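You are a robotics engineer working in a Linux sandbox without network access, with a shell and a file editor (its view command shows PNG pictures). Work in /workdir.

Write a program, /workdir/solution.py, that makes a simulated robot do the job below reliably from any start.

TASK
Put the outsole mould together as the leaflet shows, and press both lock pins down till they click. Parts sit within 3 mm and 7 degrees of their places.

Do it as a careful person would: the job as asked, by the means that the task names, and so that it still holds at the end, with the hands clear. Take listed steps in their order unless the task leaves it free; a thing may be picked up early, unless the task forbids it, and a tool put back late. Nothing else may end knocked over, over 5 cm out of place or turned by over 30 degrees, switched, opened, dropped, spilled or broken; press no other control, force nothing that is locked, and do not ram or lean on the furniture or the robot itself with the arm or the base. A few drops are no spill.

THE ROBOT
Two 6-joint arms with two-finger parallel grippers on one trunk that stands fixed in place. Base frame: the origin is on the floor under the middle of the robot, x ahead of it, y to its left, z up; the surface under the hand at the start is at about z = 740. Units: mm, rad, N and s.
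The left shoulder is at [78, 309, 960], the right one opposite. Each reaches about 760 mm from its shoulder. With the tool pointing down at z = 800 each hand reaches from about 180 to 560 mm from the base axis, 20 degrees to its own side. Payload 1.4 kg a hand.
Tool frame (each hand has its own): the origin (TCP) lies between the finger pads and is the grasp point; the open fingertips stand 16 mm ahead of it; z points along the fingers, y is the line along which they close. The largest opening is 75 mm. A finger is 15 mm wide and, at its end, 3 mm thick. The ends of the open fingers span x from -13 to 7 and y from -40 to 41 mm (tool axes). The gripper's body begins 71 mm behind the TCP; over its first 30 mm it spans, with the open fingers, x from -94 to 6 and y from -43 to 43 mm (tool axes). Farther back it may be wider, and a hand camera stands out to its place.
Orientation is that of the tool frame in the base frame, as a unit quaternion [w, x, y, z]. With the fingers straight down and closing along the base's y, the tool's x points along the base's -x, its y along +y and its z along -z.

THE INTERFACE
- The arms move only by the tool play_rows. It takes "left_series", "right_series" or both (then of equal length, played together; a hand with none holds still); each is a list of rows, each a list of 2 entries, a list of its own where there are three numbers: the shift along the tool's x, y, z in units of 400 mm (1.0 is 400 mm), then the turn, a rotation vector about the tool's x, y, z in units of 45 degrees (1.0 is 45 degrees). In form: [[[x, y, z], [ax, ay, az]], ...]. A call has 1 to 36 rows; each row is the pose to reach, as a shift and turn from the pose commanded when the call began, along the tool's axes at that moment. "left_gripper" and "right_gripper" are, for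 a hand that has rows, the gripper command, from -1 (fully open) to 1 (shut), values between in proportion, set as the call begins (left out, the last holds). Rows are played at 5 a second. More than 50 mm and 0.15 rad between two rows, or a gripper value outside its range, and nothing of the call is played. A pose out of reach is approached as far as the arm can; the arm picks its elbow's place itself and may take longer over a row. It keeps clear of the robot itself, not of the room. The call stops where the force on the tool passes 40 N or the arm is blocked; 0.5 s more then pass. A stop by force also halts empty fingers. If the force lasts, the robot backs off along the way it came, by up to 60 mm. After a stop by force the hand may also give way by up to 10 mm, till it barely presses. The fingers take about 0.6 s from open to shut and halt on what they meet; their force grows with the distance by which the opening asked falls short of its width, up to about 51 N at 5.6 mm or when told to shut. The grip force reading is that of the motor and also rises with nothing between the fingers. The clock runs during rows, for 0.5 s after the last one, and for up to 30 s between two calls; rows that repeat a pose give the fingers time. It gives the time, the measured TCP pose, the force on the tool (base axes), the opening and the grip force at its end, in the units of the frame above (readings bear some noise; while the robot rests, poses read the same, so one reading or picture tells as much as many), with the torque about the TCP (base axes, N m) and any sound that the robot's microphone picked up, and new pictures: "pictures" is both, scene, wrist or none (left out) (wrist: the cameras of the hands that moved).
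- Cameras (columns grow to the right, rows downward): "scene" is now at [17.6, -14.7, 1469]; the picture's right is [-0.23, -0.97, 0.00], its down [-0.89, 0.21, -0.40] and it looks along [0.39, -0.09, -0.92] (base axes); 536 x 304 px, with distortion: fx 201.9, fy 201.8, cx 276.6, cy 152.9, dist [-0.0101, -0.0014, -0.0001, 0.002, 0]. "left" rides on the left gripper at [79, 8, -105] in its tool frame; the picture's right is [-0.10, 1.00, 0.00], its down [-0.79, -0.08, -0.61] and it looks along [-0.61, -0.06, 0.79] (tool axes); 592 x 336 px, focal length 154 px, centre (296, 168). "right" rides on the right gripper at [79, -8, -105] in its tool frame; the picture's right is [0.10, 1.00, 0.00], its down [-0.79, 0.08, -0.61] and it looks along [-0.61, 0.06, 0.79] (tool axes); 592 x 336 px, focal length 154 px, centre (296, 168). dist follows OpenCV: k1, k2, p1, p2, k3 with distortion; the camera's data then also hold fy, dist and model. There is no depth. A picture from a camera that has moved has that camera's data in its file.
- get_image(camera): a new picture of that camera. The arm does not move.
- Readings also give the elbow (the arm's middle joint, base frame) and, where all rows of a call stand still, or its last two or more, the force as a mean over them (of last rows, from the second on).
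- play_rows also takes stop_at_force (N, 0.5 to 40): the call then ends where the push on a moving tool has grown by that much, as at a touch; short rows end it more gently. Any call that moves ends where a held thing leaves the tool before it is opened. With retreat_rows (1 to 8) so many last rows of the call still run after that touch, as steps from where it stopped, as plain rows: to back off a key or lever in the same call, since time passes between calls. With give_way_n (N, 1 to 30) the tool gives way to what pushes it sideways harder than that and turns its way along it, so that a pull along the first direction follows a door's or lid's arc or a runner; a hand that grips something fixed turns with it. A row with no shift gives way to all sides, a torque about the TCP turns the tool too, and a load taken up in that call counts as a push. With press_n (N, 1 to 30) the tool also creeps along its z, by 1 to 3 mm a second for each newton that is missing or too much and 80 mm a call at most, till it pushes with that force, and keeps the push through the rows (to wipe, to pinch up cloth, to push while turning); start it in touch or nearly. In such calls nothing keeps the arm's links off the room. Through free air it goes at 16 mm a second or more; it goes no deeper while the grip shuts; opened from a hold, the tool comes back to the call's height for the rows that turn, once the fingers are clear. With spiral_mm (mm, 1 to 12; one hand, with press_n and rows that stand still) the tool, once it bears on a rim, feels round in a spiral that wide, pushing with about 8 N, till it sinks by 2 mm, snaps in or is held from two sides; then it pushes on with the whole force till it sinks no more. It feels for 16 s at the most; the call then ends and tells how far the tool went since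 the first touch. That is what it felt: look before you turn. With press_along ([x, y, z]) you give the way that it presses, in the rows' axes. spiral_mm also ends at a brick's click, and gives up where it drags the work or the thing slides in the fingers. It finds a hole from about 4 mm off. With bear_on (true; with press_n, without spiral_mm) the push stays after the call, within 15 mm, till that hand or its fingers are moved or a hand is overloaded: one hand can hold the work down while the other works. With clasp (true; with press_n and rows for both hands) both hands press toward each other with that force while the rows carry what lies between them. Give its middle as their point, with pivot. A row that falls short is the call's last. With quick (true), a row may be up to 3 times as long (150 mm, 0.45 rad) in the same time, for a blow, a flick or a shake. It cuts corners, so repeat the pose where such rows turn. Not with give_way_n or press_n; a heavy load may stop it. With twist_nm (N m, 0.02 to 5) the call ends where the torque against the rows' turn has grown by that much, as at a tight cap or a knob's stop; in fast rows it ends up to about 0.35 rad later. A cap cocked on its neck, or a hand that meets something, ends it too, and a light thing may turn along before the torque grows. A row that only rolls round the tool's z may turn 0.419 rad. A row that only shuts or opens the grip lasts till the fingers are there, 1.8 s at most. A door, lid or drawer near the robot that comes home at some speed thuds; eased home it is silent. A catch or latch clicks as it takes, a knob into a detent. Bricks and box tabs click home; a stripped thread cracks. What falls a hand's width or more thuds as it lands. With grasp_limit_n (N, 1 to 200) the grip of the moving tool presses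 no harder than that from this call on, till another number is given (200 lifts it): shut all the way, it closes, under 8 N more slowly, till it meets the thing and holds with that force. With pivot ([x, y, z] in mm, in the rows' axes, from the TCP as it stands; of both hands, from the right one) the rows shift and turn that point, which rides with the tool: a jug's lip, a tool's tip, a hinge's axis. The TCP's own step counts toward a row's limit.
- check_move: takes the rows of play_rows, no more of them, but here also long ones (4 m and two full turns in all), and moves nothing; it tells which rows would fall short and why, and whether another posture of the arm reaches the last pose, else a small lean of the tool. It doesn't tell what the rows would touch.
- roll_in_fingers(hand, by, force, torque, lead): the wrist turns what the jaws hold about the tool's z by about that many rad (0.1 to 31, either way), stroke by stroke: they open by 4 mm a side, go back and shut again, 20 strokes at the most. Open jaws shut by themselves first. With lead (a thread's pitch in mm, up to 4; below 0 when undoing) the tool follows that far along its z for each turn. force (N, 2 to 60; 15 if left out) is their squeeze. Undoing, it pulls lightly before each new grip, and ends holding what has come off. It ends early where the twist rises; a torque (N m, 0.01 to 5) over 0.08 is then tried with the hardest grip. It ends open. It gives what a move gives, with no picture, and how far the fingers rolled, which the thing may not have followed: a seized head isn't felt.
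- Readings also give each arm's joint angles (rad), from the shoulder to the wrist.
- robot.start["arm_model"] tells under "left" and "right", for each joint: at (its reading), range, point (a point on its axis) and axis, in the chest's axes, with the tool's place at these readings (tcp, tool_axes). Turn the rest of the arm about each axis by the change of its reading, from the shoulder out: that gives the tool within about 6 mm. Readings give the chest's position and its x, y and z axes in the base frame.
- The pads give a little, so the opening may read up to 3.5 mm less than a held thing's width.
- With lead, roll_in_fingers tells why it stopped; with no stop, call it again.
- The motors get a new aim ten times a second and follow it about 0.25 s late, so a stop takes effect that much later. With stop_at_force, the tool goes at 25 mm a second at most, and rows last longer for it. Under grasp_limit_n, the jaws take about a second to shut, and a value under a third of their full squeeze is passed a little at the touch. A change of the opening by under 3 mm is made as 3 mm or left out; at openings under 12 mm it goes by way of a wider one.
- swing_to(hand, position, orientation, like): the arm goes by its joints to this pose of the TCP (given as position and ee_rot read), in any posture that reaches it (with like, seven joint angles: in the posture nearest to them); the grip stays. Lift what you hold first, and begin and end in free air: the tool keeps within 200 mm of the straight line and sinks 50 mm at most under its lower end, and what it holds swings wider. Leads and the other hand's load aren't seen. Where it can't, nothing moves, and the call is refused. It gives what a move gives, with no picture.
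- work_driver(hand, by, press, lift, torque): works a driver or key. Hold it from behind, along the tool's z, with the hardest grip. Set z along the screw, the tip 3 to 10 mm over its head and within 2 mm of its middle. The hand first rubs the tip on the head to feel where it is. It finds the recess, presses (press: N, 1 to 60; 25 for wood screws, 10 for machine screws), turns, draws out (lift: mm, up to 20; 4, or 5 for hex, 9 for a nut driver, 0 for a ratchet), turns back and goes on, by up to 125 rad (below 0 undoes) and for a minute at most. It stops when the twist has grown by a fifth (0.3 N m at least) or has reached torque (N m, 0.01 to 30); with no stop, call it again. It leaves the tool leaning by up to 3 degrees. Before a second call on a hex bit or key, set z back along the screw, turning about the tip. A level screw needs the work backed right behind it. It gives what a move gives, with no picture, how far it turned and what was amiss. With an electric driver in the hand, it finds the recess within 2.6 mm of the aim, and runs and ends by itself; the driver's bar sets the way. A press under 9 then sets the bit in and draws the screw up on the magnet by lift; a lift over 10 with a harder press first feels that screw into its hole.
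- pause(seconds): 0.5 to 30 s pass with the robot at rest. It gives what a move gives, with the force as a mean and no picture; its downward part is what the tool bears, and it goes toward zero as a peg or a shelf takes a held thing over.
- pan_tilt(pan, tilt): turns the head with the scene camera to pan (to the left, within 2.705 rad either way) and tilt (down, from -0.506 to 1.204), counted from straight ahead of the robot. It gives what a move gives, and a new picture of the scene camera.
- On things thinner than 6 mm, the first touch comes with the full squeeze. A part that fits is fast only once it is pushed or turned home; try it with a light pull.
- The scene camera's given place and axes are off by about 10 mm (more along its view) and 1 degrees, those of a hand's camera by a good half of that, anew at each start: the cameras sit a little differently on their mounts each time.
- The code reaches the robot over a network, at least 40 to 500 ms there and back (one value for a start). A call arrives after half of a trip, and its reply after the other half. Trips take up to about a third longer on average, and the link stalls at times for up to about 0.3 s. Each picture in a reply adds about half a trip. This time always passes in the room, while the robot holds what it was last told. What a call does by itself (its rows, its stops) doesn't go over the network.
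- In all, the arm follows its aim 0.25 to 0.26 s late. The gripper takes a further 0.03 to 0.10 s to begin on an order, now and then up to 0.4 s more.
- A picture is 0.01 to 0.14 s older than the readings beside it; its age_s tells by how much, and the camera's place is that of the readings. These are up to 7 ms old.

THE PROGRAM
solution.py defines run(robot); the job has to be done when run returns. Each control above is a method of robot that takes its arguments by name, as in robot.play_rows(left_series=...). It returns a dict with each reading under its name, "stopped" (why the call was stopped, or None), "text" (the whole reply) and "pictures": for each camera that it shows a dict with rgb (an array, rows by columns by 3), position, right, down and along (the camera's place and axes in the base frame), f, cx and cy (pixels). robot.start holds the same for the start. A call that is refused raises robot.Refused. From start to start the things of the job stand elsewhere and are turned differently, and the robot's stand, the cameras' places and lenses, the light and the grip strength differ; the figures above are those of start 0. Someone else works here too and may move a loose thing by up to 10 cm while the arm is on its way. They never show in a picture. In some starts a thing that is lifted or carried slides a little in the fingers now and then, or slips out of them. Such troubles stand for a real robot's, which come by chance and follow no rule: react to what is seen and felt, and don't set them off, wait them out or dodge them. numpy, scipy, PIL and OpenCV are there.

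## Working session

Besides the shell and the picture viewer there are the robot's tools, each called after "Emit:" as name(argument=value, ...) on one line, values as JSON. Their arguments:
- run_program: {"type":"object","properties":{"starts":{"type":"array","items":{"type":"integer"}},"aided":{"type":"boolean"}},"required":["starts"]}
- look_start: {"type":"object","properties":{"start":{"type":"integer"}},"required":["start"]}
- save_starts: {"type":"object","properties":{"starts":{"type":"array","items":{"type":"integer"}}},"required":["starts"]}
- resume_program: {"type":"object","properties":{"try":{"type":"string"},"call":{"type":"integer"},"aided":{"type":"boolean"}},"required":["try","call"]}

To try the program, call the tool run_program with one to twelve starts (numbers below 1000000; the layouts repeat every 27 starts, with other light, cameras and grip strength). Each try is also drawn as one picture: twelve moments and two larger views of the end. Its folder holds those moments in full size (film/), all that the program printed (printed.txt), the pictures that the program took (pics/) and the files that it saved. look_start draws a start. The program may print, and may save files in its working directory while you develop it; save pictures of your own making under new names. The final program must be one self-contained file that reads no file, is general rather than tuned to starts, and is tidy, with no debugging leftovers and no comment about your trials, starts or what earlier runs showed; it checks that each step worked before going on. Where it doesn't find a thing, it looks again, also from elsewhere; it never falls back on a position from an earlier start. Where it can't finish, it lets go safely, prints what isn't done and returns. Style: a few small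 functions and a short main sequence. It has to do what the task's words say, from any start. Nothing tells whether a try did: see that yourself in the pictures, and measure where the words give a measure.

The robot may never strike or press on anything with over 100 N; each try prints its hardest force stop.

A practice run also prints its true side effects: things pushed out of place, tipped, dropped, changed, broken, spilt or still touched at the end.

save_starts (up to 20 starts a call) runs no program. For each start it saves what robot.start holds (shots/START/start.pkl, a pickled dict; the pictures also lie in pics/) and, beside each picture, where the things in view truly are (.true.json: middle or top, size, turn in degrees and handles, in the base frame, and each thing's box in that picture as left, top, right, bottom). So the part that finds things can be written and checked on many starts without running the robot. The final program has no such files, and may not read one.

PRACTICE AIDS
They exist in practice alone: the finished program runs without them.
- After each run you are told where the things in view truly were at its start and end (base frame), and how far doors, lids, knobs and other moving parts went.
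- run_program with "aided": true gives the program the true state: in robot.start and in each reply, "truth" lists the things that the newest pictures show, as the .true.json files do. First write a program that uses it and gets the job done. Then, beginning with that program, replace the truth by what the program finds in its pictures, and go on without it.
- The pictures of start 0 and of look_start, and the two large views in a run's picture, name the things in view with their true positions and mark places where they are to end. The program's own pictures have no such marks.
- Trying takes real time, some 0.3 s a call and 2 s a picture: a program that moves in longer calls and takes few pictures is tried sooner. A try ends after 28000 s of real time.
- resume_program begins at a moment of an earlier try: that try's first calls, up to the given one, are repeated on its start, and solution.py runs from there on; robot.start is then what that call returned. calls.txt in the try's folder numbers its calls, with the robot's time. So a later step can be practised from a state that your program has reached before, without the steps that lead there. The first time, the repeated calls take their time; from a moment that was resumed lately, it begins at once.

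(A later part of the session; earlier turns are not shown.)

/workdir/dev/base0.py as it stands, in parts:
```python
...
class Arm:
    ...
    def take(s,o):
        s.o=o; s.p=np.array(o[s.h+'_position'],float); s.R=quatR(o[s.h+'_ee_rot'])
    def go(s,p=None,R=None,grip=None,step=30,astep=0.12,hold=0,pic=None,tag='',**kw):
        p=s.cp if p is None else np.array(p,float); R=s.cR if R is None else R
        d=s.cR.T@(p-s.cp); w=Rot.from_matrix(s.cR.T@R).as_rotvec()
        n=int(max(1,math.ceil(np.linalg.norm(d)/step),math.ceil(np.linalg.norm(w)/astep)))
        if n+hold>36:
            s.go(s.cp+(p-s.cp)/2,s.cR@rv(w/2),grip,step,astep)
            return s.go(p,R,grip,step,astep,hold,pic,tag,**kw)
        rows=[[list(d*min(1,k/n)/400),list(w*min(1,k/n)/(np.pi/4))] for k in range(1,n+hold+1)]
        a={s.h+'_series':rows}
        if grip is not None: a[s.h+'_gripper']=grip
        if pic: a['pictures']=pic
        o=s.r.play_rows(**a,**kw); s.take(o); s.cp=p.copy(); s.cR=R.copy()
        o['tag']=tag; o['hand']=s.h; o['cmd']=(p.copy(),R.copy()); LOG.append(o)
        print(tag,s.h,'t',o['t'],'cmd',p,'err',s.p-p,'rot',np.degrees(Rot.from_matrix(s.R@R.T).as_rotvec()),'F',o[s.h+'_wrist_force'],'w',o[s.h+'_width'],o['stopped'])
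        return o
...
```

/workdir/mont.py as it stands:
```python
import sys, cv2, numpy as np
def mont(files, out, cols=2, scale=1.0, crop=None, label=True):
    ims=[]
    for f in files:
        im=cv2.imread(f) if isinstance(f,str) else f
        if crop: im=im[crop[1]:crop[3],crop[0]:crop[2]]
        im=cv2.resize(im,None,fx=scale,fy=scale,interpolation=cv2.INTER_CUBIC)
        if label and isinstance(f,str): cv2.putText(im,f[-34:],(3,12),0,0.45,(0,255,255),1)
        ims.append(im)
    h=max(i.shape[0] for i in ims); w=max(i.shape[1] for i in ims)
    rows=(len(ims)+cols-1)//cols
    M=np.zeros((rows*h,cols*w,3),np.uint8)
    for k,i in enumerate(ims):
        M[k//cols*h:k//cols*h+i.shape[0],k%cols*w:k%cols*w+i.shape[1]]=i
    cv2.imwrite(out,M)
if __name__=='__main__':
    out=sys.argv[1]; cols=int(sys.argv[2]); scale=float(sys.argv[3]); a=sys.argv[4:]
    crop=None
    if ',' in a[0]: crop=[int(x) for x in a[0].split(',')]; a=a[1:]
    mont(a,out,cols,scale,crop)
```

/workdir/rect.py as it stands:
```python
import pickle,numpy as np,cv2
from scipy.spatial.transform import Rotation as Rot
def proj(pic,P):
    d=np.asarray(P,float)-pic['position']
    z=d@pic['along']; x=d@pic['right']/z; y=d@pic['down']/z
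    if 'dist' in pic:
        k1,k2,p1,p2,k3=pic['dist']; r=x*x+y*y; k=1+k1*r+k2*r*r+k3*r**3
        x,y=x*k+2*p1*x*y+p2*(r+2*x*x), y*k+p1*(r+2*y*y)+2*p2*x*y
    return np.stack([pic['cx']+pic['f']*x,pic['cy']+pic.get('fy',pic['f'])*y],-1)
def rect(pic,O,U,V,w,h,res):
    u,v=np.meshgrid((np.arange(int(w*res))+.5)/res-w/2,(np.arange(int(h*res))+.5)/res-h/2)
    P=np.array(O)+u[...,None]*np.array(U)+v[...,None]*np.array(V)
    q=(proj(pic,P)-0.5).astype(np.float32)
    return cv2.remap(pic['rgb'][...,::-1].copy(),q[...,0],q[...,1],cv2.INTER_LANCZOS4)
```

```bash
cd /workdir; python3 - <<'E'
from rect import *
from mont import mont
import json
np.set_printoptions(precision=2,suppress=True,linewidth=150)
ims=[]
for s in [2,3,7,8,11,12,13,16,18]:
    d=pickle.load(open(f'shots/{s}/start.pkl','rb'))
    im=rect(d['pictures']['scene'],[500,100,755],[0,-1,0],[-1,0,0],1300,700,0.42)
    cv2.putText(im,str(s),(5,20),0,.7,(0,255,255),2)
    ims.append(im)
mont(ims,'v/a.png',3)
for s in [0,27,54,1,28,7,34]:
    seen={}
    for c in ['scene','left','right']:
        for t in json.load(open(f'/workdir/shots/{s}/pics/000_{c}.true.json'))['things']:
            seen[(t['name'],tuple(t['centre']))]=t
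    print(s,'; '.join(f"{k[0]} {[int(x) for x in k[1]]} {t.get('yaw')}" for k,t in sorted(seen.items())))
    print([t for t in seen.values() if 'stamp' in t['name']])
for s in [0,1,2,27,54]:
    d=pickle.load(open(f'shots/{s}/start.pkl','rb'))
    print(s,d['left_position'],d['chest position'])
    for c,p in d['pictures'].items():
        if c!='scene':
            q=d[c+'_ee_rot']; R=Rot.from_quat([q[1],q[2],q[3],q[0]]).as_matrix()
            print('  ',c,p['f'],p['cx'],p['cy'],p['rgb'].shape,R.T@(p['position']-d[c+'_position']),R.T@p['along']*100,R.T@p['right']*100)
        else: print('  ',p['f'],p['cx'],p['cy'],p['dist'],p['position'])
# FK test
rv=lambda v:Rot.from_rotvec(v).as_matrix()
L=pickle.load(open('runs/004_start7/log.pkl','rb'))
m=L[0]['arm_model']['right']
for o in L:
    q=np.array(o['right_joint angles']); p=np.array(m['tcp']); R=np.array(m['tool_axes']).T
    for j in range(6,-1,-1):
        r=rv(np.array(m['axis'][j])*(q[j]-m['at'][j])); p=r@(p-m['point'][j])+m['point'][j]; R=r@R
    qq=o['right_ee_rot']; R2=Rot.from_quat([qq[1],qq[2],qq[3],qq[0]]).as_matrix()
    print(p+[0,0,960]-o['right_position'],np.degrees(Rot.from_matrix(R@R2.T).as_rotvec()))
E
```

```text
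0 air vent [369, 235, 776] -90.0; air vent [403, 235, 776] -90.0; arch tread plate [495, -296, 747] 5.0; ball tread plate [365, -392, 747] -114.0; guide pin [577, 235, 782] -90.0; guide pin [617, 235, 782] -90.0; heel filler [350, -244, 745] -94.0; heel tread plate [619, -313, 752] -77.0; lock pin [678, 110, 750] -117.0; lock pin [763, 113, 750] -56.0; mould frame [404, -57, 751] -77.0; mould lid [491, 147, 755] 2.0; pouring bush [443, 235, 779] -90.0; shoe box right lid wing [381, 673, 741] None; toe tread plate [539, -408, 747] -25.0; yellow sandal [427, 495, 760] -5.0
[]
27 air vent [369, 235, 776] -90.0; air vent [403, 235, 776] -90.0; arch tread plate [495, -296, 747] 5.0; ball tread plate [365, -392, 747] -114.0; guide pin [577, 235, 782] -90.0; guide pin [617, 235, 782] -90.0; heel filler [350, -244, 745] -94.0; heel tread plate [619, -313, 752] -77.0; lock pin [678, 110, 750] -117.0; lock pin [763, 113, 750] -56.0; mould frame [404, -57, 751] -77.0; mould lid [491, 147, 755] 2.0; pouring bush [443, 235, 779] -90.0; shoe box right lid wing [381, 673, 741] None; toe tread plate [539, -408, 747] -25.0; yellow sandal [427, 495, 760] -5.0
[]
54 air vent [369, 235, 776] -90.0; air vent [403, 235, 776] -90.0; arch tread plate [495, -296, 747] 5.0; ball tread plate [365, -392, 747] -114.0; guide pin [577, 235, 782] -90.0; guide pin [617, 235, 782] -90.0; heel filler [350, -244, 745] -94.0; heel tread plate [619, -313, 752] -77.0; lock pin [678, 110, 750] -117.0; lock pin [763, 113, 750] -56.0; mould frame [404, -57, 751] -77.0; mould lid [491, 147, 755] 2.0; pouring bush [443, 235, 779] -90.0; shoe box right lid wing [381, 673, 741] None; toe tread plate [539, -408, 747] -25.0; yellow sandal [427, 495, 760] -5.0
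[]
1 air vent [369, 235, 776] -90.0; air vent [403, 235, 776] -90.0; arch tread plate [670, -346, 747] 153.0; ball tread plate [452, -317, 747] -70.0; guide pin [577, 235, 782] -90.0; guide pin [617, 235, 782] -90.0; heel filler [497, -438, 745] -67.0; heel tread plate [483, -522, 752] -163.0; lock pin [342, 310, 750] 171.0; lock pin [418, 282, 750] -134.0; mould frame [438, -57, 751] -97.0; mould lid [502, 147, 755] 0.0; pouring bush [443, 235, 779] -90.0; toe tread plate [579, -387, 747] -141.0
[]
28 air vent [369, 235, 776] -90.0; air vent [403, 235, 776] -90.0; arch tread plate [670, -346, 747] 153.0; ball tread plate [452, -317, 747] -70.0; guide pin [577, 235, 782] -90.0; guide pin [617, 235, 782] -90.0; heel filler [497, -438, 745] -67.0; heel tread plate [483, -522, 752] -163.0; lock pin [342, 310, 750] 171.0; lock pin [418, 282, 750] -134.0; mould frame [438, -57, 751] -97.0; mould lid [502, 147, 755] 0.0; pouring bush [443, 235, 779] -90.0; size stamp [574, -317, 750] -144.0; toe tread plate [579, -387, 747] -141.0
[{'name': 'size stamp', 'centre': [574.0, -317.0, 750.0], 'size': [12.0, 12.0, 21.0], 'yaw': -144.0, 'tilt': 0, 'foot_top_z': [740.0, 761.0], 'box': [256, 185, 261, 193]}]
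7 air vent [269, 335, 776] -90.0; air vent [303, 335, 776] -90.0; arch tread plate [520, -224, 747] 39.0; ball tread plate [259, -228, 747] 128.0; guide pin [477, 335, 782] -90.0; guide pin [517, 335, 782] -90.0; heel filler [331, -248, 745] 0.0; heel tread plate [669, -284, 752] 30.0; lock pin [406, 454, 750] -96.0; lock pin [553, 418, 750] -57.0; mould frame [290, 19, 751] 66.0; mould leaflet [654, 56, 873] -86.0; mould lid [375, 240, 755] 2.0; pouring bush [343, 335, 779] -90.0; size stamp [424, -213, 750] 156.0; toe tread plate [436, -351, 747] 121.0
[{'name': 'size stamp', 'centre': [424.0, -213.0, 750.0], 'size': [12.0, 12.0, 21.0], 'yaw': 156.0, 'tilt': 0, 'foot_top_z': [740.0, 761.0], 'box': [230, 133, 238, 142]}]
34 air vent [269, 335, 776] -90.0; air vent [303, 335, 776] -90.0; arch tread plate [520, -224, 747] 39.0; ball tread plate [259, -228, 747] 128.0; guide pin [477, 335, 782] -90.0; guide pin [517, 335, 782] -90.0; heel filler [331, -249, 745] 0.0; heel tread plate [669, -285, 752] 30.0; lock pin [406, 454, 750] -96.0; lock pin [553, 418, 750] -57.0; mould frame [290, 19, 751] 66.0; mould leaflet [654, 56, 873] -86.0; mould lid [375, 240, 755] 2.0; pouring bush [343, 335, 779] -90.0; size stamp [424, -213, 750] 156.0; toe tread plate [436, -351, 747] 121.0
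[{'name': 'size stamp', 'centre': [424.0, -213.0, 750.0], 'size': [12.0, 12.0, 21.0], 'yaw': 156.0, 'tilt': 0, 'foot_top_z': [740.0, 761.0]}]
0 [281.2, 434.2, 962.0] [-0.1, -0.0, 959.9]
   201.9 276.6 152.9 [-0.01 -0.   -0.    0.    0.  ] [  17.6  -14.7 1469. ]
   right 153.8 296.0 168.0 (336, 592, 3) [  79.57   -6.73 -105.16] [-60.84   6.07  79.12] [ 9.81 99.51 -0.08]
   left 153.8 296.0 168.0 (336, 592, 3) [  78.98    8.6  -105.18] [-60.95  -6.08  79.05] [-9.75 99.52  0.14]
1 [268.8, 55.3, 985.4] [-0.0, 0.1, 959.9]
   257.3 276.6 152.9 [-0.01 -0.   -0.    0.    0.  ] [  27.6   -9.9 1476. ]
   right 153.8 296.0 168.0 (336, 592, 3) [  78.95   -8.92 -105.46] [-60.77   5.97  79.19] [ 9.84 99.51  0.05]
   left 153.8 296.0 168.0 (336, 592, 3) [  79.87    7.14 -105.34] [-60.91  -5.98  79.09] [-9.65 99.53  0.09]
2 [354.9, 255.9, 964.4] [0.0, 0.0, 960.2]
   204.8 276.6 152.9 [-0.01 -0.   -0.    0.    0.  ] [  23.9    0.4 1472.6]
   right 153.8 296.0 168.0 (336, 592, 3) [  80.21   -7.96 -105.2 ] [-61.09   6.19  78.93] [10.05 99.49 -0.03]
   left 153.8 296.0 168.0 (336, 592, 3) [  79.89    8.44 -105.61] [-60.9   -5.78  79.1 ] [-9.46 99.56  0.  ]
27 [280.5, 432.5, 961.0] [0.0, 0.0, 960.0]
   228.7 276.6 152.9 [-0.01 -0.   -0.    0.    0.  ] [  32.7    1.  1481. ]
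   right 153.8 296.0 168.0 (336, 592, 3) [  80.07   -7.23 -105.64] [-60.84   6.02  79.14] [ 9.8  99.51 -0.05]
   left 153.8 296.0 168.0 (336, 592, 3) [  79.03    8.41 -105.71] [-60.8   -5.95  79.17] [-9.72 99.53  0.03]
54 [281.7, 434.6, 962.1] [0.0, -0.3, 959.9]
   240.0 276.6 152.9 [-0.01 -0.   -0.    0.    0.  ] [  32.8   -9.5 1481.7]
   right 153.8 296.0 168.0 (336, 592, 3) [  78.78   -6.62 -105.6 ] [-60.95   5.99  79.05] [ 9.82 99.51  0.02]
   left 153.8 296.0 168.0 (336, 592, 3) [  78.78    8.41 -105.94] [-60.9   -6.14  79.08] [-9.74 99.52  0.22]
[-0.03 -0.06 -0.08] [ 0.04 -0.04 -0.06]
[-0.13 -0.06 -0.08] [ 0.04 -0.04 -0.06]
[-0.2   0.02 -0.34] [-0.02  0.08  0.05]
[-0.21 -0.43 -0.03] [-0.04 -0.01 -0.26]
[ 0.24 -0.25  0.05] [ 0.02 -0.05 -0.08]
[-0.13 -0.09  0.09] [-0.06 -0.   -0.03]
[ 0.19 -0.46 -0.06] [-0.02  0.07 -0.01]
[ 0.34 -0.46 -0.07] [ 0.02  0.04 -0.16]
[-0.19  0.81  0.54] [ 0.13 -0.11  0.11]
[-0.35  0.4  -0.78] [-0.13  0.02  0.01]
[-0.01  0.47  0.37] [ 0.02 -0.09  0.07]
[-0.27 -0.35 -0.47] [-0.02  0.04 -0.04]
[ 0.01  0.2  -0.36] [0.11 0.13 0.  ]
[ 0.16 -0.5  -0.17] [-0.06  0.01  0.02]
[ 0.45 -0.3   0.64] [ 0.13 -0.03 -0.08]
[ 0.16 -0.51  0.27] [-0.02 -0.07 -0.09]
```

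View /workdir/v/a.png

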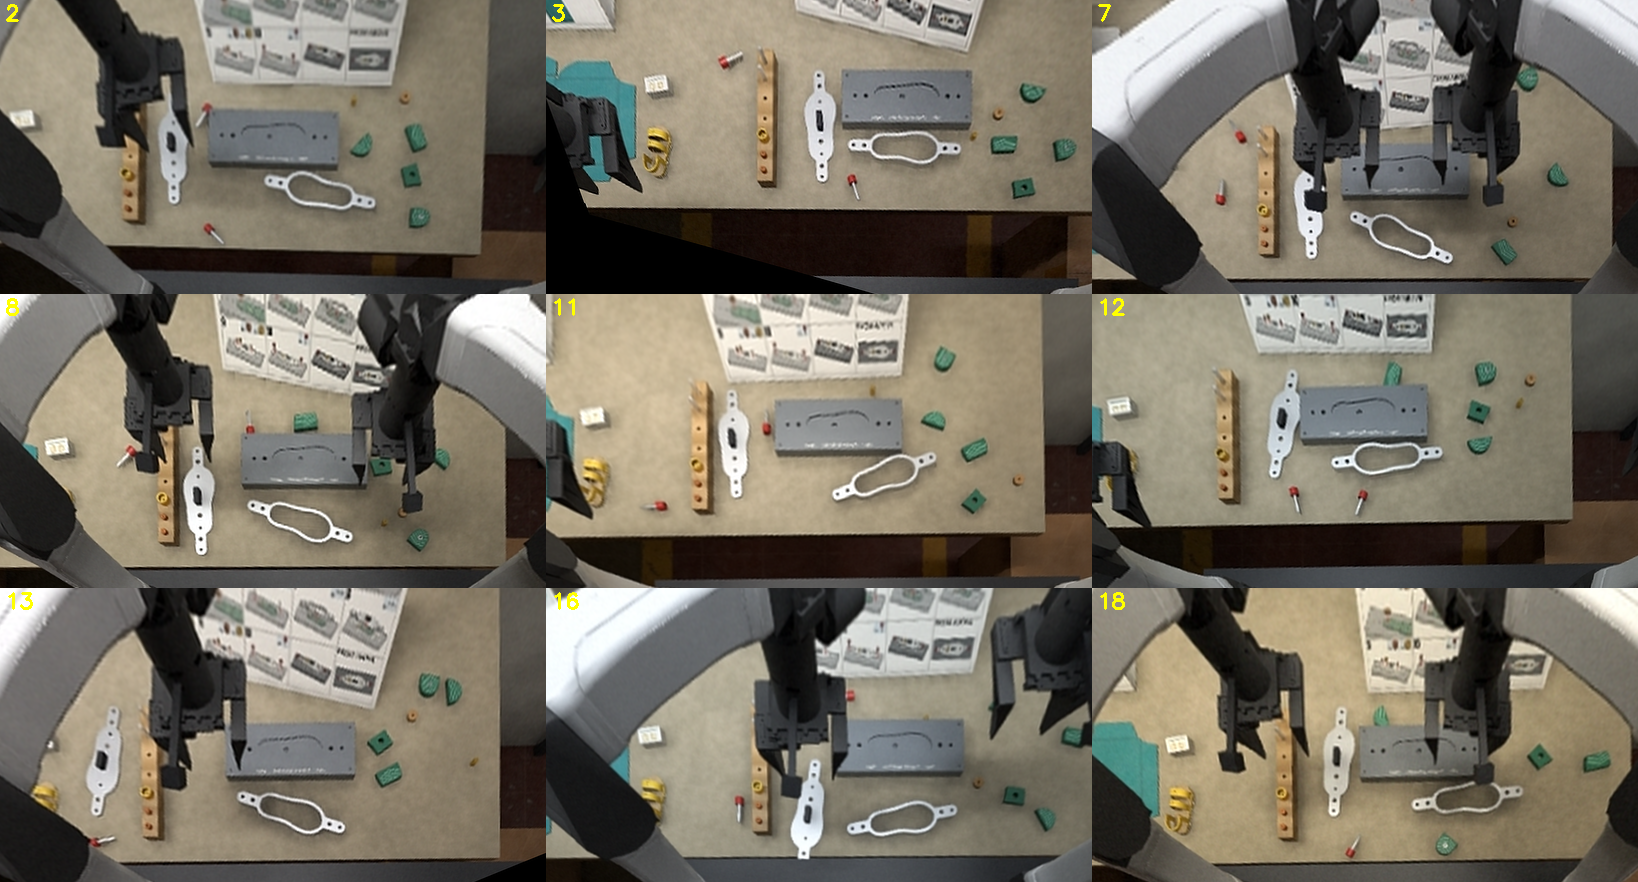

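```bash
cd /workdir; cat > kin.py <<'E'
import numpy as np,pickle,cv2
from scipy.spatial.transform import Rotation as Rot
np.set_printoptions(precision=2,suppress=True,linewidth=170)
def rv(v): return cv2.Rodrigues(np.asarray(v,float))[0]
def vr(R): return cv2.Rodrigues(R)[0].ravel()
def quatR(q): return Rot.from_quat([q[1],q[2],q[3],q[0]]).as_matrix()
DOWN=np.diag([-1.,1,-1])
def down(yaw=0,pitch=0,roll=0):
    return rv([0,0,np.radians(yaw)])@rv([0,-np.radians(pitch),0])@rv([np.radians(roll),0,0])@DOWN
J=[0,1,3,4,5,6]
class Kin:
    def __init__(s,m):
        s.at=np.array(m['at'])[J]; s.rng=np.array(m['range'])[J]; s.pt=np.array(m['point'])[J]+[0,0,960]
        s.ax=np.array(m['axis'])[J]; s.ax/=np.linalg.norm(s.ax,axis=1)[:,None]; s.p=np.array(m['tcp'])+[0,0,960]
        s.R=Rot.from_matrix(np.array(m['tool_axes']).T).as_matrix()
    def fk(s,q):
        R=np.eye(3); t=np.zeros(3); A=[];P=[]
        for j in range(6):
            A.append(R@s.ax[j]); P.append(R@s.pt[j]+t)
            R=R@rv(s.ax[j]*(q[j]-s.at[j])); t=P[-1]-R@s.pt[j]
        p=R@s.p+t; A=np.array(A); P=np.array(P)
        return p,R@s.R,np.vstack([np.cross(A,p-P).T,A.T]),P
    def ik(s,p,R,q=None):
        q=(s.at if q is None else q).copy(); W=np.array([1,1,1,200,200,200.])
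        for i in range(60):
            a,B,Jc,_=s.fk(q); e=np.r_[p-a,vr(R@B.T)]*W
            if np.abs(e).max()<.02: return q
            Jw=Jc*W[:,None]; d=np.linalg.solve(Jw.T@Jw+np.eye(6)*10,Jw.T@e)
            q=np.clip(q+d*min(1,.4/np.abs(d).max()),s.rng[:,0],s.rng[:,1])
        return None
E
python3 - <<'E'
from kin import *
d=pickle.load(open('shots/0/start.pkl','rb'))
K={h:Kin(d['arm_model'][h]) for h in ('left','right')}
for h in K:
    q=np.array([0,0,np.pi/2,0,np.pi/2,0]); p,R,Jc,P=K[h].fk(q); print(h,p,R,P,Jc[3:].T,sep='\n')
for tgt in [(590,-55-50),(590,-55),(540,-55),(540,45),(540,145)]:
  for h in K:
    print(tgt,h)
    for yaw in range(-150,151,15):
        s=''
        for pitch in range(-10,56,5):
            q=K[h].ik(np.array([*tgt,790.]),down(yaw,pitch))
            s+=' .  ' if q is None else f'{np.degrees(q[2]):3.0f} '
        if s.strip(' .'): print(f'{yaw:5d}',s)
E
```

```text
left
[ 565.39  299.92 1240.01]
[[-0. -0.  1.]
 [-0.  1.  0.]
 [-1. -0. -0.]]
[[  60.    300.    919.1 ]
 [  79.99  299.98  960.  ]
 [  80.01  299.97 1224.04]
 [ 325.01  299.95 1284.04]
 [ 399.1   300.   1323.5 ]
 [ 434.31  299.95 1284.06]]
[[ 0.  0. -1.]
 [ 0.  1.  0.]
 [ 0.  1.  0.]
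 [ 0.  1.  0.]
 [ 0. -0.  1.]
 [-1.  0.  0.]]
right
[ 565.2  -300.05 1239.96]
[[ 0.  0.  1.]
 [ 0.  1. -0.]
 [-1.  0.  0.]]
[[  60.   -300.    919.1 ]
 [  79.99 -299.95  960.  ]
 [  80.   -299.99 1224.03]
 [ 324.95 -300.   1283.94]
 [ 398.95 -299.99 1323.53]
 [ 434.25 -300.03 1283.94]]
[[ 0.  0.  1.]
 [ 0.  1.  0.]
 [ 0.  1.  0.]
 [ 0.  1.  0.]
 [-0.  0. -1.]
 [ 1. -0.  0.]]
(590, -105) left
  -75  .   .   .   .   .   .   .   .   .   .   .   .   .   31 
  -60  .   .   .   .   .   .   .   .   .   .   .   .   40  52 
  -45  .   .   .   .   .   .   .   .   .   .   .   31  48  59 
  -30  .   .   .   .   .   .   .   .   .   .   .   31  48  59 
  -15  .   .   .   .   .   .   .   .   .   .   .   .   40  52 
    0  .   .   .   .   .   .   .   .   .   .   .   .   .   32 
(590, -105) right
  -45  .   .   .   .   .   .   .   .   .   32  40  45  50  54 
  -30  .   .   .   .   .   .   .   31  45  54  61  67  73  77 
  -15  .   .   .   .   .   .   .   43  56  65  73  79  85  90 
    0  .   .   .   .   .   .   29  49  62  71  79  86  92  98 
   15  .   .   .   .   .   .   33  52  64  74  82  89  96 101 
   30  .   .   .   .   .   .   32  51  64  74  82  89  95 100 
   45  .   .   .   .   .   .   27  48  60  70  78  85  91  96 
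   60  .   .   .   .   .   .   .   40  53  62  70  76  82  87 
   75  .   .   .   .   .   .   .   23  40  49  56  62  67  72 
   90  .   .   .   .   .   .   .   .   .   .   26  33  38  41 
(590, -55) left
  -75  .   .   .   .   .   .   .   .   .   .   .   21  41  51 
  -60  .   .   .   .   .   .   .   .   .   .   29  47  58  66 
  -45  .   .   .   .   .   .   .   .   .   .   42  55  65  73 
  -30  .   .   .   .   .   .   .   .   .   .   43  57  66  74 
  -15  .   .   .   .   .   .   .   .   .   .   37  52  62  70 
    0  .   .   .   .   .   .   .   .   .   .   .   39  51  60 
   15  .   .   .   .   .   .   .   .   .   .   .   .   .   37 
(590, -55) right
  -30  .   .   .   .   .   .   .   .   .   30  42  51  57  63 
  -15  .   .   .   .   .   .   .   .   37  51  60  68  74  80 
    0  .   .   .   .   .   .   .   28  48  60  69  77  84  89 
   15  .   .   .   .   .   .   .   35  53  64  74  82  88  94 
   30  .   .   .   .   .   .   .   36  53  65  74  82  89  95 
   45  .   .   .   .   .   .   .   31  50  62  71  79  86  91 
   60  .   .   .   .   .   .   .   .   42  54  64  71  78  83 
   75  .   .   .   .   .   .   .   .   .   39  49  57  64  69 
   90  .   .   .   .   .   .   .   .   .   .   .   21  33  40 
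(540, -55) left
  -90  .   .   .   .   .   .   .   .   .   .   31  43  51  58 
  -75  .   .   .   .   .   .   .   .   .   42  53  62  70  76 
  -60  .   .   .   .   .   .   .   .   37  53  63  72  79  85 
  -45  .   .   .   .   .   .   .   .   43  57  68  77  84  90 
  -30  .   .   .   .   .   .   .   .   43  58  68  77  84  90 
  -15  .   .   .   .   .   .   .   .   38  54  64  73  80  86 
    0  .   .   .   .   .   .   .   .   22  44  55  64  71  77 
   15  .   .   .   .   .   .   .   .   .   .   36  47  55  61 
(540, -55) right
  -90  51  45  37  24  .   .   .   .   .   .   .   .   .   .  
  -75  30  26  .   .   .   .   .   .   .   .   .   .   .   .  
  -45  .   .   .   .   .   .   28  36  41  45  48  50  52  53 
  -30  .   .   .   .   .   25  40  49  56  62  67  72  76  80 
  -15  .   .   .   .   .   32  48  58  66  73  79  85  90  94 
    0  .   .   .   .   .   36  52  63  72  80  87  93  99 103 
   15  .   .   .   .   .   38  54  66  76  84  91  97 103 108 
   30  .   .   .   .   .   38  55  67  76  85  92  98 104 109 
   45  .   .   .   .   .   37  54  65  75  83  90  96 102 107 
   60  .   .   .   .   .   35  51  61  70  78  85  90  96 100 
   75  .   .   .   .   .   30  45  55  63  70  75  81  85  89 
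   90  .   .   .   .   .   21  37  45  51  57  61  65  68  71 
  105  .   .   .   .   .   .   .   26  30  33  35  36  35  34 
  135  40  36  29  .   .   .   .   .   .   .   .   .   .   .  
  150  56  50  .   .   .   .   .   .   .   .   .   .   .   .  
(540, 45) left
 -150  52  46  36  .   .   .   .   .   .   .   .   .   .   .  
 -135  34  28  .   .   .   .   .   .   .   .   .   .   .   .  
 -105  .   .   .   .   .   .   .   .   25  29  32  34  34  33 
  -90  .   .   .   .   .   .   32  42  49  55  60  64  67  71 
  -75  .   .   .   .   .   21  42  53  61  68  74  80  84  89 
  -60  .   .   .   .   .   28  47  59  69  76  83  89  95  99 
  -45  .   .   .   .   .   32  51  63  73  81  88  95 101 106 
  -30  .   .   .   .   .   33  52  64  74  83  90  97 103 108 
  -15  .   .   .   .   .   32  51  64  74  82  89  96 102 107 
    0  .   .   .   .   .   30  49  61  70  78  85  91  97 102 
   15  .   .   .   .   .   24  44  55  63  71  77  83  88  92 
   30  .   .   .   .   .   .   35  45  53  59  64  69  73  77 
   45  .   .   .   .   .   .   .   28  35  39  42  45  47  48 
   75  24  .   .   .   .   .   .   .   .   .   .   .   .   .  
   90  49  42  33  .   .   .   .   .   .   .   .   .   .   .  
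(540, 45) right
  -30  .   .   .   .   .   .   .   .   .   .   .   .   .   29 
  -15  .   .   .   .   .   .   .   .   .   29  43  52  59  65 
    0  .   .   .   .   .   .   .   .   33  49  59  68  74  80 
   15  .   .   .   .   .   .   .   .   44  58  68  76  83  88 
   30  .   .   .   .   .   .   .   24  48  61  71  79  86  92 
   45  .   .   .   .   .   .   .   23  48  61  71  79  86  92 
   60  .   .   .   .   .   .   .   .   42  56  66  74  81  87 
   75  .   .   .   .   .   .   .   .   29  46  56  65  72  77 
   90  .   .   .   .   .   .   .   .   .   .   36  46  54  60 
(540, 145) left
 -135  70  66  62  57  51  43  .   .   .   .   .   .   .   .  
 -120  59  57  56  53  51  47  43  37  27  .   .   .   .   .  
 -105  43  46  48  49  50  51  51  51  50  49  46  43  39  33 
  -90  .   28  38  45  50  54  58  61  64  66  68  69  70  71 
  -75  .   .   23  40  50  57  64  69  74  78  82  86  89  92 
  -60  .   .   .   36  50  60  68  75  81  87  92  97 101 105 
  -45  .   .   .   31  49  61  71  79  86  93  99 104 109 114 
  -30  .   .   .   28  49  62  72  81  89  96 103 108 114 118 
  -15  .   .   .   28  49  62  73  82  90  97 103 109 115 119 
    0  .   .   .   29  49  62  72  81  88  95 102 107 112 117 
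   15  .   .   .   33  50  61  70  78  85  91  97 102 107 111 
   30  .   .   .   37  50  59  66  73  79  84  89  93  97 101 
   45  .   .   31  42  50  56  62  66  70  74  77  80  83  85 
   60  28  37  42  47  50  53  56  57  59  60  61  61  60  60 
   75  50  51  51  51  51  50  48  46  43  39  34  .   .   .  
   90  63  61  58  55  51  46  39  29  .   .   .   .   .   .  
  105  74  69  .   .   .   .   .   .   .   .   .   .   .   .  
(540, 145) right
    0  .   .   .   .   .   .   .   .   .   .   .   .   .   34 
   15  .   .   .   .   .   .   .   .   .   .   .   27  45  56 
   30  .   .   .   .   .   .   .   .   .   .   .   42  55  64 
   45  .   .   .   .   .   .   .   .   .   .   19  45  57  66 
   60  .   .   .   .   .   .   .   .   .   .   .   40  53  62 
   75  .   .   .   .   .   .   .   .   .   .   .   .   40  51 
```

```bash
cd /workdir; cat > dev/base1.py <<'E'
import numpy as np, cv2, pickle, math
from scipy.spatial.transform import Rotation as Rot
np.set_printoptions(precision=1, suppress=True, linewidth=170)
def quatR(q): return Rot.from_quat([q[1],q[2],q[3],q[0]]).as_matrix()
def rv(v): return cv2.Rodrigues(np.asarray(v,float))[0]
def vr(R): return Rot.from_matrix(R).as_rotvec()
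def Rx(a): c,s=math.cos(a),math.sin(a); return np.array([[1,0,0],[0,c,-s],[0,s,c]])
def Ry(a): c,s=math.cos(a),math.sin(a); return np.array([[c,0,s],[0,1,0],[-s,0,c]])
def Rz(a): c,s=math.cos(a),math.sin(a); return np.array([[c,-s,0],[s,c,0],[0,0,1]])
DOWN=np.diag([-1.,1,-1]); D=np.pi/180
def down(yaw=0,pitch=0,roll=0): return Rz(yaw*D)@Ry(-pitch*D)@Rx(roll*D)@DOWN
R0=np.array([[0,0,1],[0,1,0],[-1,0,0.]])
SIDE={'left':1,'right':-1}
LO=np.array([-2.5,-1.535,-1.535,-1.535,-1.535,-2.059]); HI=np.array([2.5,2.059,1.483,1.535,1.535,2.059])
def canon(h,j):
    m=-SIDE[h]; return np.array([m*j[0],j[1],j[3]-np.pi/2,j[4],-m*(j[5]-np.pi/2),m*j[6]])
def fk(h,q,full=False):
    p=np.array([60,300.*SIDE[h],960]); R=np.eye(3); A=[];P=[]
    for a,rot,k,link in zip(q,(Rz,Ry,Ry,Ry,Rz,Rx),(2,1,1,1,2,0),([20,0,0],[0,0,264],[245,0,60],[74,0,0],[35.3,0,0],[131,0,-44])):
        A.append(R[:,k]);P.append(p); R=R@rot(a); p=p+R@link
    if full:
        A=np.array(A);P=np.array(P); return p,R@R0,np.vstack([np.cross(A,p-P).T,A.T]),P
    return p,R@R0
def ik(h,p,R,margin=0.02):
    w=p-R@[44,0,166.3]-[60,300.*SIDE[h],960]
    q1=math.atan2(w[1],w[0]); M=Rz(-q1)@R@R0.T
    q5=math.asin(np.clip(M[1,0],-1,1)); phi=math.atan2(-M[2,0],M[0,0]); q6=math.atan2(-M[1,2],M[1,1])
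    r=math.hypot(w[0],w[1])-20-74*math.cos(phi); z=w[2]+74*math.sin(phi)
    b=math.hypot(245,60); c=(r*r+z*z-264**2-b*b)/(2*264*b)
    if abs(c)>1: return None
    e=math.acos(c); q2=math.atan2(r,z)-math.atan2(b*math.sin(e),264+b*c); q3=e-math.atan2(245,60)
    q=np.array([q1,q2,q3,phi-q2-q3,q5,q6])
    return q if (q>LO+margin).all() and (q<HI-margin).all() and e>0.25 else None
LOG=[]
class Arm:
    def __init__(s,robot,h):
        s.r=robot; s.h=h; s.take(robot.start); s.cp=s.p.copy(); s.cR=s.R.copy(); s.cq=ik(h,s.cp,s.cR)
    def take(s,o):
        s.o=o; s.p=np.array(o[s.h+'_position'],float); s.R=quatR(o[s.h+'_ee_rot']); s.q=canon(s.h,o[s.h+'_joint angles'])
    def play(s,poses,grip=None,pic=None,tag='',quiet=False,**kw):
        while len(poses)>36: s.play(poses[:36],grip,quiet=True); poses=poses[36:]
        rows=[[list(s.cR.T@(p-s.cp)/400),list(vr(s.cR.T@R)/(np.pi/4))] for p,R in poses]
        a={s.h+'_series':rows}
        if grip is not None: a[s.h+'_gripper']=grip
        if pic: a['pictures']=pic
        o=s.r.play_rows(**a,**kw); s.take(o); s.cp,s.cR=poses[-1]; s.cq=ik(s.h,s.cp,s.cR,0)
        o['tag']=tag; o['hand']=s.h; o['cmd']=(s.cp.copy(),s.cR.copy()); o['cq']=s.cq; LOG.append(o)
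        if not quiet: print(tag,s.h,'t',o['t'],'cmd',s.cp,'err',s.p-s.cp,'dq',None if s.cq is None else (s.q-s.cq)*1e3,'F',o[s.h+'_wrist_force'],'w',o[s.h+'_width'],o['stopped'])
        return o
    def goq(s,q,hold=0,step=30,astep=0.12,**kw):
        for n in range(1,200):
            P=[fk(s.h,s.cq+(q-s.cq)*k/n) for k in range(n+1)]
            if all(np.linalg.norm(a[0]-b[0])<step and np.linalg.norm(vr(a[1].T@b[1]))<astep for a,b in zip(P,P[1:])): break
        return s.play(P[1:]+P[-1:]*hold,**kw)
    def goj(s,p,R,**kw):
        q=ik(s.h,np.array(p,float),R)
        if q is None: print('unreachable',p,kw.get('tag')); return None
        return s.goq(q,**kw)
    def go(s,p=None,R=None,step=30,astep=0.12,hold=0,**kw):
        p=s.cp if p is None else np.array(p,float); R=s.cR if R is None else R
        d=p-s.cp; w=vr(s.cR.T@R)
        n=int(max(1,math.ceil(np.linalg.norm(d)/step),math.ceil(np.linalg.norm(w)/astep)))
        P=[(s.cp+d*k/n,s.cR@rv(w*k/n)) for k in range(1,n+1)]
        if any(ik(s.h,*x) is None for x in P): print('unreachable line',p,kw.get('tag')); return None
        return s.play(P+P[-1:]*hold,**kw)
def save(robot):
    pickle.dump([dict(robot.start)]+LOG,open('log.pkl','wb'))
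E
python3 - <<'E'
exec(open('dev/base1.py').read())
np.set_printoptions(precision=3)
L=pickle.load(open('runs/004_start7/log.pkl','rb'))
for h in SIDE:
  for o in L[:6]:
    q=canon(h,o[h+'_joint angles']); p,R=fk(h,q); print(p-o[h+'_position'],vr(R@quatR(o[h+'_ee_rot']).T),ik(h,p,R)-q)
E
cat dev/base1.py > solution.py; cat >> solution.py <<'E'
def run(robot):
    L=Arm(robot,'left'); R=Arm(robot,'right')
    L.goj([200,480,980],down(50)); R.goj([200,-480,980],down(-50))
    for pan,tilt in [(0,0.95),(0.4,0.9),(-0.4,0.9)]: LOG.append(robot.pan_tilt(pan=pan,tilt=tilt))
    rng=np.random.default_rng(0)
    B=np.array([450,0,770.])
    for A in (R,L):
        rad=-SIDE[A.h]*37
        A.goj([380,0,930],down(rad,15))
        n=0
        while n<22:
            p=B+[rng.uniform(-70,15),rng.uniform(-130,130),rng.uniform(45,130)]
            yaw=rad+rng.uniform(-110,110); pitch=rng.uniform(-15,35)
            if abs(yaw)>115: continue
            q=ik(A.h,p,down(yaw,pitch),0.1)
            if q is None: continue
            m=fk(A.h,(q+A.cq)/2)
            if m[0][2]<815 or m[0][0]>480: continue
            A.goq(q,hold=2,pic='wrist',tag=f'base'); n+=1
        A.go(A.cp+[-60,0,70])
        A.goj([200,480*SIDE[A.h],980],down(50*SIDE[A.h]))
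    things={'right':[('heel',669,-284),('arch',520,-224),('stamp',424,-213),('toe',436,-351),('filler',331,-248),('ball',259,-228),('frame',290,19)],
            'left':[('lid',375,240),('rack',300,335),('rack2',490,335),('lock',406,454)]}
    for A in (R,L):
        for name,x,y in things[A.h]:
            rad=math.degrees(math.atan2(y-300*SIDE[A.h],x-60))
            for dy,pitch,z in [(0,0,800),(0,35,800),(80,-10,800),(-80,-10,800),(0,10,860)]:
                if name in('rack','rack2','lid'): z+=35
                for pt in (pitch,pitch+15,pitch+30):
                    Rt=down(rad+dy,pt); p=np.array([x,y,z])+Rz((rad+dy)*D)@[25 if pt<20 else 0,0,0]
                    if pt<50 and ik(A.h,p,Rt,0.05) is not None:
                        A.goj(p,Rt,hold=2,pic='wrist',tag=name); break
        A.goj([200,480*SIDE[A.h],980],down(50*SIDE[A.h]))
    save(robot)
E
```

```text
[ 0.03  -0.147 -0.019] [ 0.    -0.001  0.001] [ 0. -0.  0. -0.  0.  0.]
[0.369 0.186 0.115] [ 0.    -0.002  0.001] [-0. -0.  0.  0. -0. -0.]
[0.056 0.041 0.047] [-0.     0.001 -0.001] [-0. -0.  0.  0. -0. -0.]
[-0.144 -0.259  0.047] [-0.     0.001 -0.001] [-0. -0.  0.  0. -0. -0.]
[ 0.223 -0.052  0.372] [ 0.001 -0.001 -0.001] [-0.  0.  0. -0. -0.  0.]
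[ 0.123 -0.152  0.272] [ 0.001  0.001 -0.001] [-0.  0.  0. -0. -0.  0.]
[ 0.012 -0.068 -0.03 ] [ 0.001 -0.001 -0.001] [ 0. -0.  0. -0. -0.  0.]
[-0.088 -0.068 -0.03 ] [ 0.001 -0.001 -0.001] [ 0. -0.  0. -0. -0.  0.]
[-0.136  0.037 -0.245] [-0.     0.001  0.001] [ 0.  0.  0. -0.  0.  0.]
[-0.189 -0.479  0.091] [-0.001 -0.    -0.005] [ 0. -0. -0.  0.  0. -0.]
[ 0.251 -0.303  0.181] [ 0.    -0.001 -0.002] [ 0. -0.  0. -0. -0.  0.]Traceback (most recent call last):
  File "<stdin>", line 6, in <module>
TypeError: unsupported operand type(s) for -: 'NoneType' and 'float'
```

Emit:
run_program(starts=[7])

```text
start 7: the program ran to its end; ended at 395 s after 110 calls; force stops 0; side effects: none; picture: runs/006_start7/film.png
truly, at the start (base frame, mm): heel tread plate middle [669.0, -284.0, 752.0], turned 30.0 degrees; arch tread plate middle [520.0, -224.0, 747.0], turned 39.0 degrees; ball tread plate middle [259.0, -228.0, 747.0], turned 128.0 degrees; toe tread plate middle [436.0, -351.0, 747.0], turned 121.0 degrees; size stamp middle [424.0, -213.0, 750.0], turned 156.0 degrees; heel filler middle [331.0, -248.0, 745.0], turned 0.0 degrees; mould frame middle [290.0, 19.0, 751.0], turned 66.0 degrees; mould lid middle [375.0, 240.0, 755.0], turned 2.0 degrees; guide pin middle [517.0, 335.0, 782.0], turned -90.0 degrees; air vent middle [303.0, 335.0, 776.0], turned -90.0 degrees; guide pin middle [477.0, 335.0, 782.0], turned -90.0 degrees; air vent middle [269.0, 335.0, 776.0], turned -90.0 degrees; pouring bush middle [343.0, 335.0, 779.0], turned -90.0 degrees; lock pin middle [406.0, 454.0, 750.0], turned -96.0 degrees; lock pin middle [553.0, 418.0, 750.0], turned -57.0 degrees; mould leaflet middle [654.0, 56.0, 873.0], turned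 -86.0 degrees
truly, at the end (base frame, mm): heel tread plate middle [669.0, -284.0, 752.0], turned 30.0 degrees; arch tread plate middle [520.0, -224.0, 747.0], turned 39.0 degrees; ball tread plate middle [259.0, -228.0, 747.0], turned 128.0 degrees; toe tread plate middle [436.0, -351.0, 747.0], turned 121.0 degrees; size stamp middle [424.0, -213.0, 750.0], turned 156.0 degrees; heel filler middle [331.0, -248.0, 745.0], turned 0.0 degrees; mould frame middle [295.0, -6.0, 751.0], turned 63.0 degrees; mould lid middle [375.0, 240.0, 755.0], turned 2.0 degrees; guide pin middle [517.0, 335.0, 782.0], turned -90.0 degrees; air vent middle [303.0, 335.0, 776.0], turned -90.0 degrees; guide pin middle [477.0, 335.0, 782.0], turned -90.0 degrees; air vent middle [269.0, 335.0, 776.0], turned -90.0 degrees; pouring bush middle [343.0, 335.0, 779.0], turned -90.0 degrees; lock pin middle [406.0, 454.0, 750.0], turned -96.0 degrees; lock pin middle [553.0, 418.0, 750.0], turned -57.0 degrees; yellow sandal middle [327.0, 595.0, 760.0], turned -5.0 degrees
truly, parts that move: shoe box lid flap turns from 90 (shut) to 0 (open) degrees: 0 at the start, 0 to 0 on the way, 0 at the end
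ft t 325.5 cmd [383.9 263.4 835. ] err [-1.8 -0.8 -0.1] dq [-4.1 -9.5 12.9 -8.7  3.1  3.9] F [-3.0, -0.7, -0.2] w 74.9 None
lid left t 331.5 cmd [374.7 215.  835. ] err [-1.4  0.8  0. ] dq [  3.6  -4.5   3.9   0.3  -6.7 -10.9] F [-1.8, 1.4, 0.1] w 74.9 None
lid left t 335.4 cmd [399.6 235.3 895. ] err [-3.8  0.9 -6.2] dq [-3.8  8.7 13.6 -5.4  7.2  3. ] F [-1.3, 0.0, -2.2] w 74.9 None
rack left t 337.6 cmd [324.7 338.6 835. ] err [ 0.8  0.3 -2.2] dq [ -1.8  17.5 -11.1   5.1   3.2   0. ] F [3.2, 0.0, -1.1] w 74.9 None
rack left t 339.9 cmd [300. 335. 835.] err [ 2.  -0.1 -0.2] dq [ -1.8  16.7 -12.8   3.4   0.2   2. ] F [3.0, -0.3, 0.1] w 74.9 None
rack left t 343.9 cmd [300.7 360.  835. ] err [-2.  -0.7  0.1] dq [ -6.3 -12.7   9.7  -5.2  10.8   6.1] F [-1.7, -1.5, 0.4] w 74.9 None
rack left t 349.9 cmd [307.8 311.3 835. ] err [-0.8 -0.7 -0.1] dq [  2.7  -1.7   0.7  -0.2  -7.4 -13.1] F [-0.4, 0.7, 0.1] w 74.9 None
rack left t 353.7 cmd [324.7 338.6 895. ] err [-3.2 -0.  -4.6] dq [-1.8  7.6 12.  -4.7  2.2  9. ] F [0.3, -0.3, -1.9] w 74.9 None
rack2 left t 356.7 cmd [514.9 337.  835. ] err [-2.   3.   2.5] dq [  5.8 -19.9  26.3 -12.    2.2   2. ] F [-9.0, 0.0, -0.7] w 74.9 None
rack2 left t 359.1 cmd [490. 335. 835.] err [ 0.4  2.7 -5.8] dq [  5.8  22.2 -14.    8.    0.2   3. ] F [3.1, 0.0, 0.2] w 74.9 None
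rack2 left t 363.1 cmd [492.3 359.9 835. ] err [ 0.3 -0.8  3. ] dq [-5.6 -8.5  2.1  1.8  9.8  2.5] F [-2.0, -1.2, 0.4] w 74.9 None
rack2 left t 369.1 cmd [496.3 310.8 835. ] err [0.9 0.3 2.1] dq [ 3.2 -5.5  0.1 -3.2 -8.4 -7.5] F [0.0, 0.1, 0.6] w 74.9 None
rack2 left t 372.9 cmd [514.9 337.  895. ] err [-3.4 -2.  -9.2] dq [-6.2 17.7  6.1  2.2  7.2  5. ] F [0.3, -0.2, -1.1] w 74.9 None
lock left t 375.5 cmd [428.8 464.2 800. ] err [4.6 2.2 8.3] dq [  0.2  -9.7 -20.4  14.4   2.2  -2. ] F [-2.4, -0.9, 2.4] w 74.9 None
lock left t 377.9 cmd [406. 454. 800.] err [ 0.6 -0.2 -1.8] dq [ -3.8  10.7 -14.5  16.1   3.2   2. ] F [3.7, 1.4, -1.5] w 74.9 None
lock left t 381.9 cmd [400.  478.3 800. ] err [-1.6 -0.9  2.8] dq [ -3.2 -18.7  16.1  -9.4   8.    8.2] F [-2.9, -2.7, -0.1] w 74.9 None
lock left t 387.9 cmd [420.  433.3 800. ] err [0.7 0.  2.1] dq [  3.7  -2.7  -5.9   3.6  -7.6 -12.2] F [-1.1, 0.5, 0.1] w 74.9 None
lock left t 391.7 cmd [428.8 464.2 860. ] err [-4.  -1.6 -9.3] dq [-1.8 22.9  3.6  1.5  2.2 10. ] F [-0.2, 0.3, -2.2] w 74.9 None
 left t 394.6 cmd [200. 480. 980.] err [3.6 2.7 0.8] dq [ -4.8   9.8 -13.4  -4.    3.2  -7.1] F [1.8, 0.5, 0.2] w 74.9 None
```

```bash
cd /workdir; python3 - <<'E'
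from rect import *
from mont import mont
L=pickle.load(open('runs/006_start7/log.pkl','rb'))
V=[(i,o) for i,o in enumerate(L) if o.get('tag') and o.get('pictures')]
def lab(i,o):
    im=o['pictures'][o['hand']]['rgb'][:250,60:-60,::-1].copy(); cv2.putText(im,f"{i} {o['tag']}",(3,14),0,.5,(0,255,255),1); return im
mont([lab(i,o) for i,o in V[:20]],'v/a.png',4)
mont([lab(i,o) for i,o in V[44:68]],'v/b.png',4)
mont([lab(i,o) for i,o in V[68:]],'v/c.png',4)
print(min(o['pictures'][o['hand']]['position'][2] for i,o in V))
E
```

```text
827.4
```

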